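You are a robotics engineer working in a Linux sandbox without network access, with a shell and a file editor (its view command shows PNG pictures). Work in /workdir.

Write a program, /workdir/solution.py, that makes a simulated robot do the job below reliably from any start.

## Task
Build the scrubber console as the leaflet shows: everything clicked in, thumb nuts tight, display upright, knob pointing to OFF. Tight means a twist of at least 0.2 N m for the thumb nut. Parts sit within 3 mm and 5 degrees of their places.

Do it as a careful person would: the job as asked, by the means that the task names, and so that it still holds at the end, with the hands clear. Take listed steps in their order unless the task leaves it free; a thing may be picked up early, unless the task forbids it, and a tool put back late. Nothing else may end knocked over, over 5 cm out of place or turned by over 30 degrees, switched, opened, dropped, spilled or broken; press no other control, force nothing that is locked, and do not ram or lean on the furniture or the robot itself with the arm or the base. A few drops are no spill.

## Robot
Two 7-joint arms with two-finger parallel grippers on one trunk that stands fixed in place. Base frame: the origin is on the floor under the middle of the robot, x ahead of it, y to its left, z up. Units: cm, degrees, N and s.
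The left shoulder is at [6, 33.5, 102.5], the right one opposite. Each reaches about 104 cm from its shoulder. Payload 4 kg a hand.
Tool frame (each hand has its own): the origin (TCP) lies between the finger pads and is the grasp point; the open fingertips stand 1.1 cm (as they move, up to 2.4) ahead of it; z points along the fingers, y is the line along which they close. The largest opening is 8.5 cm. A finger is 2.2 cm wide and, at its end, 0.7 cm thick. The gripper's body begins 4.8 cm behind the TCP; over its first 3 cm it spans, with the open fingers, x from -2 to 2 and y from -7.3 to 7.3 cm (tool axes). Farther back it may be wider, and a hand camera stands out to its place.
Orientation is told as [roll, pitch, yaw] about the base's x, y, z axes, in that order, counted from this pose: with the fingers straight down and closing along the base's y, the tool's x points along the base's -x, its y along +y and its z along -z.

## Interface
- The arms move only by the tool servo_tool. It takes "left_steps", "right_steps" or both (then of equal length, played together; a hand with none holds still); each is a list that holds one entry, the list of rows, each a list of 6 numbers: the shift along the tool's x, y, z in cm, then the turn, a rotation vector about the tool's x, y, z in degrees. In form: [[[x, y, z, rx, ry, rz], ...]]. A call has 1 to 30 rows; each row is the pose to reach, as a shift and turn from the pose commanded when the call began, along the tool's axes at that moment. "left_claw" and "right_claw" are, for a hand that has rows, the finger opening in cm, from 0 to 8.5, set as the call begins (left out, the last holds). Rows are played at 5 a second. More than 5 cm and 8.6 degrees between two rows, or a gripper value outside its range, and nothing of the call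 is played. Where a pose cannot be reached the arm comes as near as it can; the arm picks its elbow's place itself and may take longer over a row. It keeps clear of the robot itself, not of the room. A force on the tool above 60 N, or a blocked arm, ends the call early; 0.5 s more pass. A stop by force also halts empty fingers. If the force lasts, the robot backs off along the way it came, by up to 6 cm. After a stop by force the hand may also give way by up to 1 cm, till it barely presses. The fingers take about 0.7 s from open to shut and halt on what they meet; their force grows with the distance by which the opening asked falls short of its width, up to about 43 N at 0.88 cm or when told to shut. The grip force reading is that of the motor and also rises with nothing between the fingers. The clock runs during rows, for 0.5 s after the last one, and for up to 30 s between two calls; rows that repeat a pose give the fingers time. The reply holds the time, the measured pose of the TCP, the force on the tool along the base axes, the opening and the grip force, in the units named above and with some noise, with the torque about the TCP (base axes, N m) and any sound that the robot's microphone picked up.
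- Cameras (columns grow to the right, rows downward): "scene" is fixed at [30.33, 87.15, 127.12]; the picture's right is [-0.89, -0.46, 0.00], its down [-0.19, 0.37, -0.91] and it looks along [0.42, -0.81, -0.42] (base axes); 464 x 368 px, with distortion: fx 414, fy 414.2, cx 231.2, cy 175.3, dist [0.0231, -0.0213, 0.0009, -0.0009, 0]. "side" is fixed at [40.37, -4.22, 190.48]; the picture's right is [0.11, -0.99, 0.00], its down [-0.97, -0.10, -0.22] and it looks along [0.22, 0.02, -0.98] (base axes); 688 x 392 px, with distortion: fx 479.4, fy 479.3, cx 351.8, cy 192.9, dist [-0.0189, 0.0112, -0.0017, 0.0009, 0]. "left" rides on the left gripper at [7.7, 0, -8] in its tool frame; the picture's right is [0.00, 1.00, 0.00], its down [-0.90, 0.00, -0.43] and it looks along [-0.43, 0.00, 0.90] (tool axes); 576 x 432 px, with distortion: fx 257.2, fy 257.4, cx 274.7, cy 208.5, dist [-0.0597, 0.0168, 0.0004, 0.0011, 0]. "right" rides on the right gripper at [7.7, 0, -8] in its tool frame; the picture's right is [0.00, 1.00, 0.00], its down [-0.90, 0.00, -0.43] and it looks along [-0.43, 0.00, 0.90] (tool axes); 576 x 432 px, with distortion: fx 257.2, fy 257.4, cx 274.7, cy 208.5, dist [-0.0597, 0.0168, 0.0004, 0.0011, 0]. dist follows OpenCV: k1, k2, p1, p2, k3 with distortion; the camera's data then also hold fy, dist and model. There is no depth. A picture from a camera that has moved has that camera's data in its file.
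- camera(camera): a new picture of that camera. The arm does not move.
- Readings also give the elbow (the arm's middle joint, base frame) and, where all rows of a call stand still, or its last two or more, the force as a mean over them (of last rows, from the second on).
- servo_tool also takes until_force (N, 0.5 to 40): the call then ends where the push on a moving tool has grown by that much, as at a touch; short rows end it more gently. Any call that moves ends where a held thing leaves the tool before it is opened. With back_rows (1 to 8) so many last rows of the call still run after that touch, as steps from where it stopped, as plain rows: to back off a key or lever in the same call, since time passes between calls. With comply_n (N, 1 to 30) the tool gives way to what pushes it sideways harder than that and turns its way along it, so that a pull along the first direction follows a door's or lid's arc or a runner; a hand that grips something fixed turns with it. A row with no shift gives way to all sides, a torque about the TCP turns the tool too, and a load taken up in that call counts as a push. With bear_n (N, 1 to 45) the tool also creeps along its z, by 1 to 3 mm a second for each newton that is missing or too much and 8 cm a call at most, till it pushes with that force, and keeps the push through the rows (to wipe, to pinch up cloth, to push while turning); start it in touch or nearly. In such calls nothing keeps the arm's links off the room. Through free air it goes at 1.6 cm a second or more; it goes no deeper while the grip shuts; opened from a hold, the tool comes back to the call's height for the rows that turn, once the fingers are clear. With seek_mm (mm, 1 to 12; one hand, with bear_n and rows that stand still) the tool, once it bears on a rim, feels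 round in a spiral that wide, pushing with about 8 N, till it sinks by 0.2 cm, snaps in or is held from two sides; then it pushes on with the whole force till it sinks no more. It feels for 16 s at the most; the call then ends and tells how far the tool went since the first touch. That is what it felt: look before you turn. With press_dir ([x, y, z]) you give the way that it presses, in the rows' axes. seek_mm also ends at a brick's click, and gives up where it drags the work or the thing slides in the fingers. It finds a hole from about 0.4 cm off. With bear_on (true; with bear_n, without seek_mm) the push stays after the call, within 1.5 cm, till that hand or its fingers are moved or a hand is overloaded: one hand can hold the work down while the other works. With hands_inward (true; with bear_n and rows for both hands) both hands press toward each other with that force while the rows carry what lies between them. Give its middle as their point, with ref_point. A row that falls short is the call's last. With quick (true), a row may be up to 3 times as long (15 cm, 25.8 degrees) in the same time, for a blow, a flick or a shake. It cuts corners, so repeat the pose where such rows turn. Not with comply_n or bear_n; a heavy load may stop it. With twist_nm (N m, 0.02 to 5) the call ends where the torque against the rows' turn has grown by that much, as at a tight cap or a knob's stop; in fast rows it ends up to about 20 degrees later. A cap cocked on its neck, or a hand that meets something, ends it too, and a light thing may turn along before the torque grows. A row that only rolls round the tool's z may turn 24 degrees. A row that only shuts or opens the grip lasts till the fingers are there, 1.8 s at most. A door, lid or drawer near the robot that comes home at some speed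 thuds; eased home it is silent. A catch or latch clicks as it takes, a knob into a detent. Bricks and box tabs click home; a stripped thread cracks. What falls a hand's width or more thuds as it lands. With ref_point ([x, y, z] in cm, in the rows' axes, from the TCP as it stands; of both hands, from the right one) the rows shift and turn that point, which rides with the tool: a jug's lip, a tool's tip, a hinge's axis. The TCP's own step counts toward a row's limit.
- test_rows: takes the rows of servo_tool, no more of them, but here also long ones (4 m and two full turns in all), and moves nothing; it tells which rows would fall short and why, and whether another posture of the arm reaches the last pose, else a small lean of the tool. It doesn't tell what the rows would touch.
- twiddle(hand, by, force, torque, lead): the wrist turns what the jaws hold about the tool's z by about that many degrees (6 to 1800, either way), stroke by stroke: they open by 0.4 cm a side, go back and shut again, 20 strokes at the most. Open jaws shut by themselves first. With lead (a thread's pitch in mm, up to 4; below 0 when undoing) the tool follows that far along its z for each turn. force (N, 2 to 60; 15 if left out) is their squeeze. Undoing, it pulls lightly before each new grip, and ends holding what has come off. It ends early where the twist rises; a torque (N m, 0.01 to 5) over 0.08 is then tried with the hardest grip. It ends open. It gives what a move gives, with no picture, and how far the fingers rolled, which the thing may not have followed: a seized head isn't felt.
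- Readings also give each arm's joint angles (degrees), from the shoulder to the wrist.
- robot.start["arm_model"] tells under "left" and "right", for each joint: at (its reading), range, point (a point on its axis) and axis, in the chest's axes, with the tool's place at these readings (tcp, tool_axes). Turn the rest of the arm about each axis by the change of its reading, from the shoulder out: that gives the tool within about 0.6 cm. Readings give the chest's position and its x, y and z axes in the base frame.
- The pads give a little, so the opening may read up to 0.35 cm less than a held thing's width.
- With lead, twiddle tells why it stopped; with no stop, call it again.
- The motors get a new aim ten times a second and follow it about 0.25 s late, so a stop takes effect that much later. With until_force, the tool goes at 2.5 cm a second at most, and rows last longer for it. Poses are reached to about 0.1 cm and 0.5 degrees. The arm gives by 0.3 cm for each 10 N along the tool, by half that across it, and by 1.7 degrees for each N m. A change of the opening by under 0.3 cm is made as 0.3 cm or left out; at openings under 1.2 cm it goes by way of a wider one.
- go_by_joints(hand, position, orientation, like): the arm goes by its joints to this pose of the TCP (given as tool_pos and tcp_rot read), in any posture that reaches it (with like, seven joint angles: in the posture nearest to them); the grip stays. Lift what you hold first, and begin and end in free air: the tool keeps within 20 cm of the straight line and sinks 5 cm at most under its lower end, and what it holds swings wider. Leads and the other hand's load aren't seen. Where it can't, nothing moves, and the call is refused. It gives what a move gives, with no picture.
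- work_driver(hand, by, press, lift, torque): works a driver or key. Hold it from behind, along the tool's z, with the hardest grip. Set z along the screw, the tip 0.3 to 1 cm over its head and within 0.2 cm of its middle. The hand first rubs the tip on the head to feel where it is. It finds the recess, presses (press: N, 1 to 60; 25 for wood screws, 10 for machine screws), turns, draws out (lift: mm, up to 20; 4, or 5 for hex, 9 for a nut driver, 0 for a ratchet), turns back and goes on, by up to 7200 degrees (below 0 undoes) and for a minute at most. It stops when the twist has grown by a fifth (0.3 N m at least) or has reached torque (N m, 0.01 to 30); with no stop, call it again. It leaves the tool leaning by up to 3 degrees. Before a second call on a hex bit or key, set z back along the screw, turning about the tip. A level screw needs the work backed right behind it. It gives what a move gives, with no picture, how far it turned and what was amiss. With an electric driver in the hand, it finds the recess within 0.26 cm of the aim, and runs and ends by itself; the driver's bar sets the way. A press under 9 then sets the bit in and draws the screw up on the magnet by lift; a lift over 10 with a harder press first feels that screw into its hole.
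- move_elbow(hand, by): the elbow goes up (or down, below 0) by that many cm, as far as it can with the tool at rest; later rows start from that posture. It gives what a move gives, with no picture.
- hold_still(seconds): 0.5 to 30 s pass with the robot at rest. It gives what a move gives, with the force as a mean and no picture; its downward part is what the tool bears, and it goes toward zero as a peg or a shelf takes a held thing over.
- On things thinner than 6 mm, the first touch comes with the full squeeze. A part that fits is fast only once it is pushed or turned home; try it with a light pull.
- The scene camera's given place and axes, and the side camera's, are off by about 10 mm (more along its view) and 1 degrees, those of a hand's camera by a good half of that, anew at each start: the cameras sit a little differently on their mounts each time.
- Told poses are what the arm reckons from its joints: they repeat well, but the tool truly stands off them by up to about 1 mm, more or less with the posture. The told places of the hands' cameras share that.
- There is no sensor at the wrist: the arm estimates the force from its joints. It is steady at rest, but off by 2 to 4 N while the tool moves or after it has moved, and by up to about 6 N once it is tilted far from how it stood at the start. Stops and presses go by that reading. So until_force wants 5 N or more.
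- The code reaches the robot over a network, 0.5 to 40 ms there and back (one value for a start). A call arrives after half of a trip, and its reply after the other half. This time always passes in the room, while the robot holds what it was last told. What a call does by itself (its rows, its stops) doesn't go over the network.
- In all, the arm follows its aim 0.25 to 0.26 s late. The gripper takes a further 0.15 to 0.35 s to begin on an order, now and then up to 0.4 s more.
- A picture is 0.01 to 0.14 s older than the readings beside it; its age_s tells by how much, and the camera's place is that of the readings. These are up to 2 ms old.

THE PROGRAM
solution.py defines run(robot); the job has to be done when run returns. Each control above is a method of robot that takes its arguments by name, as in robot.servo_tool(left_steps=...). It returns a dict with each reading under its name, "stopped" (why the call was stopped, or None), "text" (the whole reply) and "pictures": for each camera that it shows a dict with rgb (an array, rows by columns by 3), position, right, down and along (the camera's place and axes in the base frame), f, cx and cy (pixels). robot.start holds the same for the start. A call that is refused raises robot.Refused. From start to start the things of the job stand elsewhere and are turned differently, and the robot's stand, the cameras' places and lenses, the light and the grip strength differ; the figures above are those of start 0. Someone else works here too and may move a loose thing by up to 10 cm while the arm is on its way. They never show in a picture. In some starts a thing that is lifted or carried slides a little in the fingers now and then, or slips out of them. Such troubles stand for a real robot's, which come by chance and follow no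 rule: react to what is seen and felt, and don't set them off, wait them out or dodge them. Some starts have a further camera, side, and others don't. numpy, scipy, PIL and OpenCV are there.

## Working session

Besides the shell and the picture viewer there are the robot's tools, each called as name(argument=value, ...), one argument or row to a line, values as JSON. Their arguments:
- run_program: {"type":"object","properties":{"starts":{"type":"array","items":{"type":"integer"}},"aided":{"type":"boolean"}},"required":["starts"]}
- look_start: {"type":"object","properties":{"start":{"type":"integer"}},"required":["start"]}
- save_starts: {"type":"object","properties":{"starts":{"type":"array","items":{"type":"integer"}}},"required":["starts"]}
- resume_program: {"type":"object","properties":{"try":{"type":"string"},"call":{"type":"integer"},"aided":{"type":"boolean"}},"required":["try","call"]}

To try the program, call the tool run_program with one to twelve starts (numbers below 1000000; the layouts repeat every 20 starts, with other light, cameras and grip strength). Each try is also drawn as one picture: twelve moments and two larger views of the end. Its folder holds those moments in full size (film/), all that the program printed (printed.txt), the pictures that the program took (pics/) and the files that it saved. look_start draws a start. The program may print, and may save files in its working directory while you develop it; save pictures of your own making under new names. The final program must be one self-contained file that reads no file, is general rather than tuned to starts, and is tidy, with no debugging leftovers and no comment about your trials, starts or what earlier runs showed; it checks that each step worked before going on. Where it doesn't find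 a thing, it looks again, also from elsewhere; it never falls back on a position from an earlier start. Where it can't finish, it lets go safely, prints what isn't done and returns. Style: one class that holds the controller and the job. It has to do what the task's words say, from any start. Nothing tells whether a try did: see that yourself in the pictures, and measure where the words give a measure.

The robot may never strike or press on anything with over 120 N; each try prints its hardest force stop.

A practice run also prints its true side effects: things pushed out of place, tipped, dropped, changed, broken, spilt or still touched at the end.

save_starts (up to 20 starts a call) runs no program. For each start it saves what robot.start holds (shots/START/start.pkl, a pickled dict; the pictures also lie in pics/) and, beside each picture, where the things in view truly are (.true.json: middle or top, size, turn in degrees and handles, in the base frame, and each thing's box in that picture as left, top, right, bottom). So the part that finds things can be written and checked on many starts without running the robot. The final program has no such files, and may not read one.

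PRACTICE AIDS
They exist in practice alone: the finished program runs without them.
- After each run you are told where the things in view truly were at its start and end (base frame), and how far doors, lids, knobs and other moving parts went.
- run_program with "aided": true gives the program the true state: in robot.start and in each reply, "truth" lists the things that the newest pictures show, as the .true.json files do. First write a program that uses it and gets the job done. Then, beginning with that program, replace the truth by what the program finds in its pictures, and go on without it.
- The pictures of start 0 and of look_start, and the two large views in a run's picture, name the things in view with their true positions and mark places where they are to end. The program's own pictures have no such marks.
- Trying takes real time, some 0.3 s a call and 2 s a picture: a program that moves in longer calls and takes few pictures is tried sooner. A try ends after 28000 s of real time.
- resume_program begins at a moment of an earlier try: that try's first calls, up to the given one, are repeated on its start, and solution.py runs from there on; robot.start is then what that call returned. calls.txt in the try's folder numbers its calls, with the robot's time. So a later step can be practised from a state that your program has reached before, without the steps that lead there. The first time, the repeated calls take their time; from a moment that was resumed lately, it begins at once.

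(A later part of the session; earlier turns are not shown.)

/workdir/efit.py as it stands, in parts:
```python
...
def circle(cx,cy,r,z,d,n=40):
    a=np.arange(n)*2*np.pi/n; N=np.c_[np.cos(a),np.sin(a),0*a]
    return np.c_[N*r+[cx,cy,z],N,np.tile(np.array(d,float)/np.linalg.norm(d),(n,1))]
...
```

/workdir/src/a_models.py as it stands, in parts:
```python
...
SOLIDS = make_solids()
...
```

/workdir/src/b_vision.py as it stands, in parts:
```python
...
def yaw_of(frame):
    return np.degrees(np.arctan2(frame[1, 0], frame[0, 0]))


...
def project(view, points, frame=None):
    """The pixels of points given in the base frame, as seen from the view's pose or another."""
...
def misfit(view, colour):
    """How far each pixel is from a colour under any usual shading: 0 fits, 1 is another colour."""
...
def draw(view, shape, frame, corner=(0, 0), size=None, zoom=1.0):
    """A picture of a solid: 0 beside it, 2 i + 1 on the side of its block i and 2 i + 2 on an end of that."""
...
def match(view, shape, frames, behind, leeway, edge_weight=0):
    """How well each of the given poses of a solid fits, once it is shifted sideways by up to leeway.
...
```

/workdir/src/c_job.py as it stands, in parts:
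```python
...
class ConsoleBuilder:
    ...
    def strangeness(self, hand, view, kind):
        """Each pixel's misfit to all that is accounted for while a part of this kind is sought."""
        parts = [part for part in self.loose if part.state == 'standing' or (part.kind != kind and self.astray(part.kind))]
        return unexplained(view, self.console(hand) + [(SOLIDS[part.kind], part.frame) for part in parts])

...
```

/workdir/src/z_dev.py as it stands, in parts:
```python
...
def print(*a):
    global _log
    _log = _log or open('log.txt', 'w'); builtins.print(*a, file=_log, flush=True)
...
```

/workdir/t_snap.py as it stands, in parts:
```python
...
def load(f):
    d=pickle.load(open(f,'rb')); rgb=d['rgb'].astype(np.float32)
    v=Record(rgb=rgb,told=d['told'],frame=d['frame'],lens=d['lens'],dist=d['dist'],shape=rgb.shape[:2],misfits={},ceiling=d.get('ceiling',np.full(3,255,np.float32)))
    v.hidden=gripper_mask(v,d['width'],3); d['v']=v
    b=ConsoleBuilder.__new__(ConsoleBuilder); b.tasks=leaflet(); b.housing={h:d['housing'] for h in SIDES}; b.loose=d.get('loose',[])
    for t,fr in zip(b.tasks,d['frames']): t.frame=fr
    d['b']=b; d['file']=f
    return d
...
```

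```bash
cd /workdir && cat > t_vac.py <<'E'
from t_snap import *
prev=None
for f in sorted(glob.glob('runs/038_start43/snap_*.pkl'))[:45]:
    d=load(f); has=[p for p in d['loose'] if p.kind=='fascia']
    if prev and not has:
        p=prev[0]; body=(draw(d['v'],SOLIDS['fascia'],p.frame)>0)&(d['v'].hidden==0)
        print('lost at',f,d['what'],d['frame'][:3,3],body.sum(),misfit(d['v'],'bench')[body].mean(), p.frame[:3,3])
    if not prev: print(f[-7:],d['what'],len(has),end='; ')
    prev=has
E
python t_vac.py; cat > t_sc.py <<'E'
import glob,re,numpy as np,collections
R=collections.defaultdict(list)
for f in sorted(glob.glob('runs/0[23]*/log.txt')):
    if int(f[5:8])<27: continue
    for l in open(f):
        if not l.startswith('study'): continue
        l=re.sub(r'array|[(),]',' ',l); m=re.match(r"study (.*?) \[(.*?)\] -> +'(\w+)' +\[(.*?)\].*fit \[(.*?)\] true \[(.*)\]",l)
        if not m: continue
        p=np.array(m[4].split(),float); t=re.search(r'\[(.*?)\]',m[6]); 
        if not t: continue
        t=np.array(t[1].split(),float); ok=np.linalg.norm((p-t)[:2])<1.3
        on=abs(p[0]-76)<8 and abs(p[1])<13
        R[m[1].split()[-1],'console' if on else 'bench','true' if ok else 'false'].append(float(m[5].split()[-1]))
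for k in sorted(R): print(k,len(R[k]),sorted(R[k])[:14] if k[2]=='true' else sorted(R[k])[::-1][:14])
E
python t_sc.py
```

```text
110.pkl study 1; ('board', 'bench', 'true') 3 [0.81, 0.82, 0.88]
('board', 'console', 'true') 2 [0.84, 0.86]
('button', 'bench', 'false') 3 [0.78, 0.7, 0.67]
('button', 'bench', 'true') 34 [0.8, 0.81, 0.82, 0.84, 0.84, 0.86, 0.87, 0.88, 0.88, 0.89, 0.91, 0.91, 0.92, 0.92]
('button', 'console', 'false') 2 [0.55, -1.31]
('button', 'console', 'true') 2 [0.8, 0.88]
('display', 'bench', 'true') 1 [0.75]
('fascia', 'bench', 'true') 1 [0.76]
('fascia', 'console', 'false') 1 [0.12]
('fascia', 'console', 'true') 3 [0.28, 0.82, 0.85]
('fuse', 'bench', 'true') 20 [0.89, 0.92, 0.94, 0.96, 0.99, 1.02, 1.03, 1.03, 1.03, 1.03, 1.07, 1.09, 1.1, 1.12]
('fuse', 'console', 'true') 3 [0.72, 0.93, 1.02]
('lens', 'bench', 'false') 3 [-0.37, -0.71, -0.74]
('lens', 'bench', 'true') 9 [0.92, 1.0, 1.03, 1.03, 1.05, 1.07, 1.07, 1.07, 1.1]
('lens', 'console', 'false') 9 [0.63, 0.41, 0.26, 0.16, 0.02, -0.02, -0.43, -0.44, -0.79]
('lens', 'console', 'true') 3 [0.82, 1.02, 1.06]
('nut', 'bench', 'false') 2 [-1.29, -1.34]
('nut', 'bench', 'true') 15 [0.83, 0.89, 0.89, 0.92, 0.92, 0.93, 0.94, 0.94, 0.95, 0.97, 0.98, 0.99, 0.99, 1.0]
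('nut', 'console', 'true') 1 [0.79]
('relay', 'bench', 'false') 23 [0.6, 0.4, 0.39, 0.39, 0.39, 0.21, 0.17, 0.15, 0.14, -0.02, -0.07, -0.07, -0.08, -0.1]
('relay', 'bench', 'true') 20 [0.75, 0.84, 0.85, 0.85, 0.86, 0.87, 0.88, 0.88, 0.89, 0.89, 0.89, 0.9, 0.9, 0.9]
('relay', 'console', 'false') 4 [-1.38, -1.42, -1.52, -1.52]
('relay', 'console', 'true') 30 [0.35, 0.35, 0.38, 0.38, 0.39, 0.39, 0.39, 0.41, 0.41, 0.42, 0.42, 0.42, 0.42, 0.42]
```

```bash
cd /workdir && cat > t_v2.py <<'E'
from t_snap import *
ims=[]
for f in sorted(glob.glob('runs/038_start43/snap_*.pkl'))[:30]:
    d=load(f)
    if d['what']=='study' and abs(d['point'][1]-40.4)<1:
        v=d['v']; b=d['b']; print(f,[(p.kind,p.state,p.frame[:2,3],round(yaw_of(p.frame))) for p in b.loose if p.kind in('fascia','relay')])
        be=b.strangeness(d['hand'],v,'relay')
        ims.append(np.vstack([np.clip(v.rgb,0,255).astype(np.uint8)[:,:,::-1],np.dstack([(be*255).astype(np.uint8)]*3)]))
        u,w=project(v,(79.4,40.55,75))[0]; cv2.circle(ims[-1],(int(u),int(w)),20,(0,0,255),1)
        if len(ims)==3: break
cv2.imwrite('v/m.png',cv2.resize(np.hstack(ims),None,fx=0.75,fy=0.75))
E
python t_v2.py
```

```text
runs/038_start43/snap_128.pkl [('relay', 'standing', array([62.03, 18.59]), 84), ('fascia', 'unsure', array([84.49, 28.47]), -12), ('relay', 'unsure', array([70.18, 10.31]), 0)]
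runs/038_start43/snap_130.pkl [('relay', 'standing', array([62.03, 18.59]), 84), ('fascia', 'unsure', array([84.49, 28.47]), -12), ('relay', 'unsure', array([70.18, 10.31]), 0)]
runs/038_start43/snap_132.pkl [('relay', 'standing', array([62.03, 18.59]), 84), ('fascia', 'unsure', array([84.49, 28.47]), -12), ('relay', 'unsure', array([70.18, 10.31]), 0)]
```

View /workdir/v/m.png

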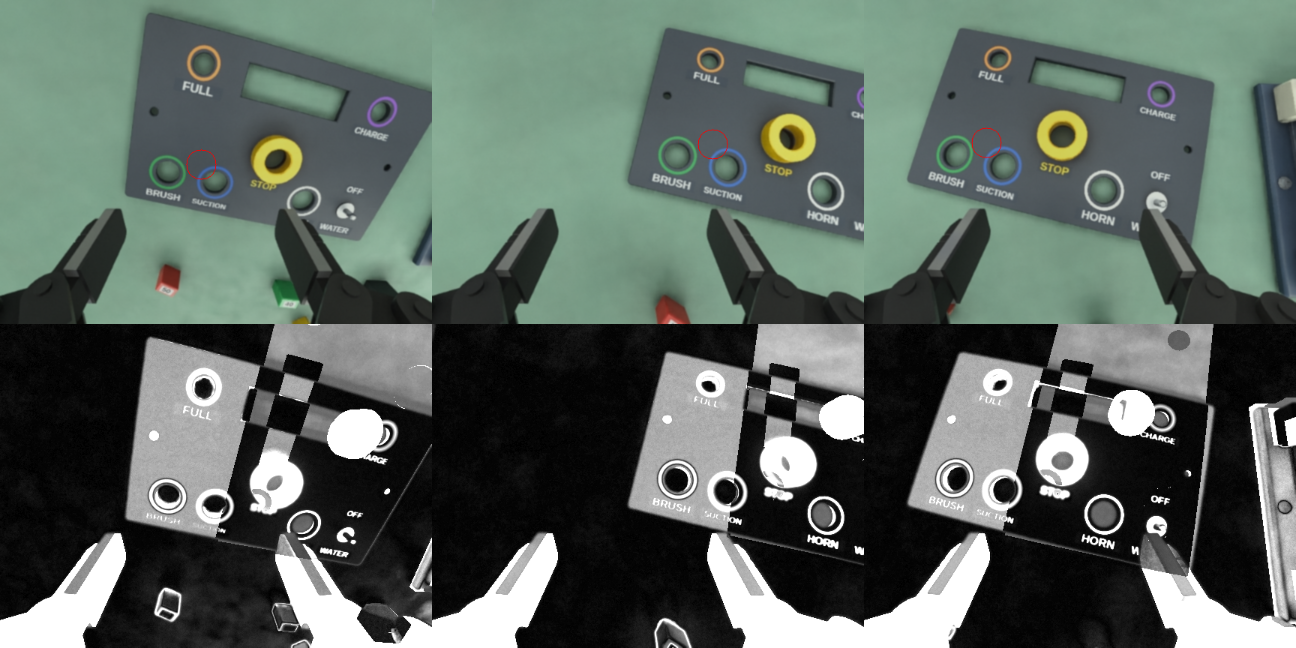

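```bash
cd /workdir && ls && wc -l src/*.py && cat mkf.sh mk.sh && cat exp.py
```

```text
base.py
cal0.pkl
calib.py
cals.pkl
cfg.json
dev.py
ed.py
efit.py
ex1.py
ex2.py
ex3.py
ex4.py
ex5.py
exp.py
exp_drop.py
final_031.py
g1.py
lg.sh
meas.py
mk.sh
mkf.sh
mont.py
ortho_all.py
pics
prof.py
runs
sec.sh
shots
sm.sh
solution.py
src
src_bak_1020
src_bak_1030
src_bak_1300
src_bak_1450
start0
t1.py
t_big.py
t_bright.py
t_cal.py
t_cal2.py
t_cal3.py
t_cal4.py
t_close.py
t_common.py
t_det.py
t_fall.py
t_fall2.py
t_fp.py
t_gap.py
t_kn.py
t_knob.py
t_loose.py
t_one.py
t_ov.py
t_p.py
t_rep.py
t_res.py
t_sc.py
t_sl.py
t_slid.py
t_slips.py
t_snap.py
t_tw.py
t_v2.py
t_vac.py
v
  154 src/a_models.py
  554 src/b_vision.py
  834 src/c_job.py
    4 src/y_run.py
  161 src/z_dev.py
 1707 total
#!/bin/sh
# final-form build
cd /workdir; cat src/a_models.py src/b_vision.py src/c_job.py src/y_run.py > solution.py; python -c "import ast;ast.parse(open('solution.py').read())"; python -m pyflakes solution.py 2>/dev/null | head; wc -l solution.py
#!/bin/sh
# dev build: mk.sh UPTO [state] [skip list] [extra json]
cd /workdir; cat src/a_models.py src/b_vision.py src/c_job.py src/z_dev.py > solution.py; python -c "import ast;ast.parse(open('solution.py').read())"; python -m pyflakes solution.py 2>/dev/null | head
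[ -n "$1" ] && echo "{\"upto\": $1, \"state\": \"$2\", \"skip\": [$3]${4:+, $4}}" > cfg.json; cat cfg.json
t = b.tasks[1]; t.frame = None; b.lost_at = np.array([70.0, 8, 81]); b.loose = [p for p in b.loose if p.frame[0, 3] < 88 or p.kind in PLATES]
b.fit(t)
```

```bash
cd /workdir && cat src/a_models.py
```

```text
"""Builds the scrubber console in the order of its leaflet.

Everything is found with the hand cameras, by fitting simple solid models to the pictures.
Units are cm, degrees and N. A pose is a 4 x 4 matrix. A part's own frame has its origin in the
middle of its foot and z up; on the finished console x runs to the reader's right and y away.
"""
from itertools import product
from types import SimpleNamespace as Record

import cv2
import numpy as np
from scipy import fft
from scipy.ndimage import zoom as zoom_array
from scipy.optimize import least_squares
from scipy.spatial.transform import Rotation

# ---------------------------------------------------------------- the parts

BENCH_Z, BENCH_X, BENCH_Y, LEAFLET_X = 74.0, (50.3, 100.0), 68.0, 89.0
COLOURS = {
    'bench': (125, 160, 138), 'slate': (79, 86, 92), 'rim': (105, 116, 127), 'board': (68, 131, 84),
    'yellow': (232, 208, 70), 'brass': (218, 190, 86), 'red': (202, 74, 66), 'green': (68, 168, 94),
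    'blue': (68, 112, 194), 'purple': (144, 97, 196), 'orange': (231, 154, 70),
    'white': (222, 225, 220), 'grey': (166, 175, 174), 'black': (64, 68, 66), 'dark': (30, 30, 24),
    'screen': (191, 213, 183), 'cream': (203, 208, 187), 'chrome': (180, 191, 184), 'steel': (64, 72, 79),
}


def disc(r, x=0.0, y=0.0):
    """A circle, as points with their outward normals."""
    a = np.linspace(0, 2 * np.pi, 16 if r < 0.5 else 32, endpoint=False)
    normals = np.c_[np.cos(a), np.sin(a)]
    points = normals * r + (x, y)
    return Record(centre=np.array([x, y]), half=np.zeros(2), r=r, corners=points, points=points, normals=normals)


def oblong(w, h, x=0.0, y=0.0):
    """A rectangle, as its corners and as points along its sides with their outward normals."""
    half = np.array([w, h]) / 2
    points, normals = [], []
    for n in np.array([(1, 0), (0, 1), (-1, 0), (0, -1)]):
        along = np.array([-n[1], n[0]])
        span = abs(along @ half) - 0.22
        for t in np.linspace(-span, span, int(4 * span ** 0.7) + 3) if span > 0 else [0]:
            points.append(n * half + t * along + (x, y))
            normals.append(n)
    corners = half * [(1, 1), (-1, 1), (-1, -1), (1, -1)] + (x, y)
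    corners = np.r_[corners, points] if max(w, h) > 6 else corners
    return Record(centre=np.array([x, y]), half=half, r=0.0, corners=corners,
                  points=np.array(points), normals=np.array(normals))


def block(outline, z0, z1, colour, taper=1.0, edges='top'):
    """A convex piece of a solid. Edges names the outlines that are sharp enough to measure by."""
    def lift(points, z, scale):
        return np.c_[outline.centre + (points - outline.centre) * scale, np.full(len(points), z)]
    levels = [level for word, level in (('top', (z1, taper)), ('foot', (z0, 1.0))) if word in edges]
    return Record(foot=lift(outline.corners, z0, 1.0), top=lift(outline.corners, z1, taper), z0=z0, z1=z1,
                  outline=outline, colour=colour, points=[lift(outline.points, *level) for level in levels],
                  normals=[np.c_[outline.normals, np.zeros(len(outline.normals))] for _ in levels])


def decal(outline, z, colour, edges='top'):
    """A flat patch of colour that faces up, or down if it is at the solid's foot."""
    return block(outline, z, z, colour, edges=edges)


def solid(colour, blocks, symmetry):
    """Symmetry is the turn that leaves a part looking the same, 0 if it is round; at its waist it is widest."""
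    corners = np.vstack([np.r_[b.foot, b.top] for b in blocks])
    radii = np.linalg.norm(corners[:, :2], axis=1)
    widest = corners[radii > radii.max() - 0.02, 2]
    sole = list(product(*[np.linspace(-half, half, int(half) + 2) for half in blocks[0].outline.half], [0]))
    sharp = [(i, p, n) for i, b in enumerate(blocks) for p, n in zip(b.points, b.normals)]
    return Record(colour=colour, blocks=blocks, symmetry=symmetry, corners=corners, hull=np.r_[corners, sole],
                  size=np.ptp(corners, axis=0), radius=radii.max(), waist=(widest.min() + widest.max()) / 2,
                  owner=np.concatenate([np.full(len(p), i) for i, p, _ in sharp]),
                  points=np.vstack([p for _, p, _ in sharp]), normals=np.vstack([n for _, _, n in sharp]))


RIM_Z, BOSS_Z, STUD_TOP, PLATE = 5.9, 1.9, 7.5, 0.6
STUDS = ((-11.3, 0.8), (11.3, 0.8))
SOCKETS = ((-5.4, 2.1), (-5.4, -2.1))
HOLDERS = {'yellow': (5.0, -3.1), 'red': (5.0, 0.0), 'green': (5.0, 3.1)}
LENS_HOLES = {'purple': (8.0, 5.4), 'orange': (-8.0, 5.4)}
BUTTON_HOLES = {'white': (4.6, -4.5), 'blue': (-4.6, -4.5), 'green': (-9.2, -4.5)}
WINDOW, SHAFT, COLLAR = (0.0, 5.0), (9.2, -4.5), (0.0, -0.8)


def make_solids():
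    bosses = ((-3, 0), (4, 0), (-7.8, 4), (7.8, -4))
    housing = [block(oblong(26, 16), 0, RIM_Z, 'rim'), decal(oblong(25.2, 15.2), RIM_Z, 'slate')]
    housing += [decal(disc(0.6, *at), BOSS_Z, 'rim') for at in bosses]

    board = [block(oblong(17.6, 10), 0, PLATE, 'board')]
    board += [decal(disc(0.37, *at), PLATE, 'dark') for at in ((7.8, 3.2), (-7.8, -4))]
    for at in SOCKETS:
        board += [block(oblong(3.5, 3.5, *at), PLATE, 1.2, 'cream'), decal(oblong(2.9, 2.9, *at), 1.2, 'board', '')]
    for colour, at in HOLDERS.items():
        board += [block(oblong(2.9, 2.2, *at), PLATE, 1.2, colour), decal(oblong(2.3, 1.6, *at), 1.2, 'board', '')]
    board += [block(oblong(3.42, 5), PLATE, 2.5, 'black', edges='')]
    board += [decal(oblong(0.22, 5, 0.534 * i), 2.5, 'white') for i in range(-3, 4)]

    fascia = [block(oblong(26, 16), 0, PLATE, 'slate'), decal(oblong(8.9, 2.7, *WINDOW), PLATE, 'bench', '')]
    for holes, r in ((LENS_HOLES, 1.31), (BUTTON_HOLES, 1.71)):
        for colour, at in holes.items():
            fascia += [decal(disc(r, *at), PLATE, colour), decal(disc(r - 0.25, *at), PLATE, 'slate')]
    fascia += [block(disc(0.9, *SHAFT), PLATE, 0.78, 'grey'), block(disc(2.1, *COLLAR), PLATE, 1.7, 'yellow'),
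               decal(disc(1.13, *COLLAR), 1.7, 'dark')]

    solids = {
        'housing': solid('slate', housing, 360),
        'board': solid('board', board, 360),
        'fascia': solid('slate', fascia, 360),
        'relay': solid('black', [block(oblong(2.8, 2.8), 0, 2.6, 'black', edges='top foot'),
                                 decal(oblong(2.0, 0.4), 2.6, 'grey', '')], 180),
        'nut': solid('brass', [block(disc(0.75), 0, 0.4, 'brass', edges=''),
                               block(disc(1.32), 0.4, 1.5, 'brass', edges='top foot'),
                               decal(disc(0.34), 1.5, 'dark'), decal(disc(0.34), 0, 'dark', '')], 0),
        'display': solid('screen', [block(oblong(8.8, 2.6), 0, 1.2, 'black', edges='foot'),
                                    block(oblong(9.6, 3.4), 1.2, 2.0, 'black'),
                                    decal(oblong(8.46, 2.46), 2.0, 'screen'),
                                    decal(oblong(4.84, 0.5, -1.37, -0.66), 2.0, 'black')], 360),
        'knob': solid('grey', [block(disc(1.43), 0, 1.55, 'grey'),
                               decal(oblong(0.25, 0.95, 0, 0.7), 1.8, 'red', ''), decal(disc(0.4), 0, 'dark', '')], 360),
        'stop button': solid('red', [block(disc(1.1), 0, 2.0, 'black', edges='foot'),
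                                     block(disc(1.45), 2.0, 2.5, 'black', edges=''),
                                     block(disc(1.9), 2.5, 3.6, 'red', edges='foot'),
                                     block(disc(1.9), 3.6, 4.05, 'red', taper=0.84, edges='foot')], 0),
    }
    for colour in HOLDERS:
        solids[colour + ' fuse'] = solid(colour, [block(oblong(2.2, 1.5), 0, 2.5, colour, edges='top foot'),
                                                  decal(oblong(1.44, 0.94), 2.5, 'white'),
                                                  decal(oblong(0.8, 0.5), 2.5, 'grey', '')], 180)
    for colour in LENS_HOLES:
        solids[colour + ' lens'] = solid(colour, [block(disc(0.8), 0, 1.2, 'black', edges='foot'),
                                                  block(disc(1.05), 1.2, 1.55, 'chrome', edges=''),
                                                  block(disc(1.05), 1.55, 2.05, colour, edges='foot'),
                                                  block(disc(1.05), 2.05, 2.65, colour, taper=0.5, edges='foot')], 0)
    for colour in BUTTON_HOLES:
        solids[colour + ' button'] = solid(colour, [block(disc(1.1), 0, 1.2, 'black', edges='foot'),
                                                    block(disc(1.42), 1.2, 2.05, 'chrome'),
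                                                    block(disc(1.15), 2.05, 2.45, colour)], 0)
    return solids


SOLIDS = make_solids()
PLATES = ('board', 'fascia')
JIG = solid('steel', [block(oblong(31, 19.6), 0, 0.8, 'steel')]
            + [block(oblong(4, 4, 12.4 * i, 7.4 * j), 0.8, 2.5, 'cream') for i in (-1, 1) for j in (-1, 1)]
            + [block(oblong(26, 16), 0.8, 1.2, 'steel')], 360)
WALLS = solid('steel', [block(oblong(*size), 1.2, RIM_Z, 'steel') for side in (-1, 1)
                        for size in ((26, 0.4, 0, 7.8 * side), (0.4, 16, 12.8 * side, 0), (2, 2, 11.3 * side, 0.8))]
              + [block(disc(0.3, *at), RIM_Z, STUD_TOP, 'chrome') for at in STUDS], 360)
```

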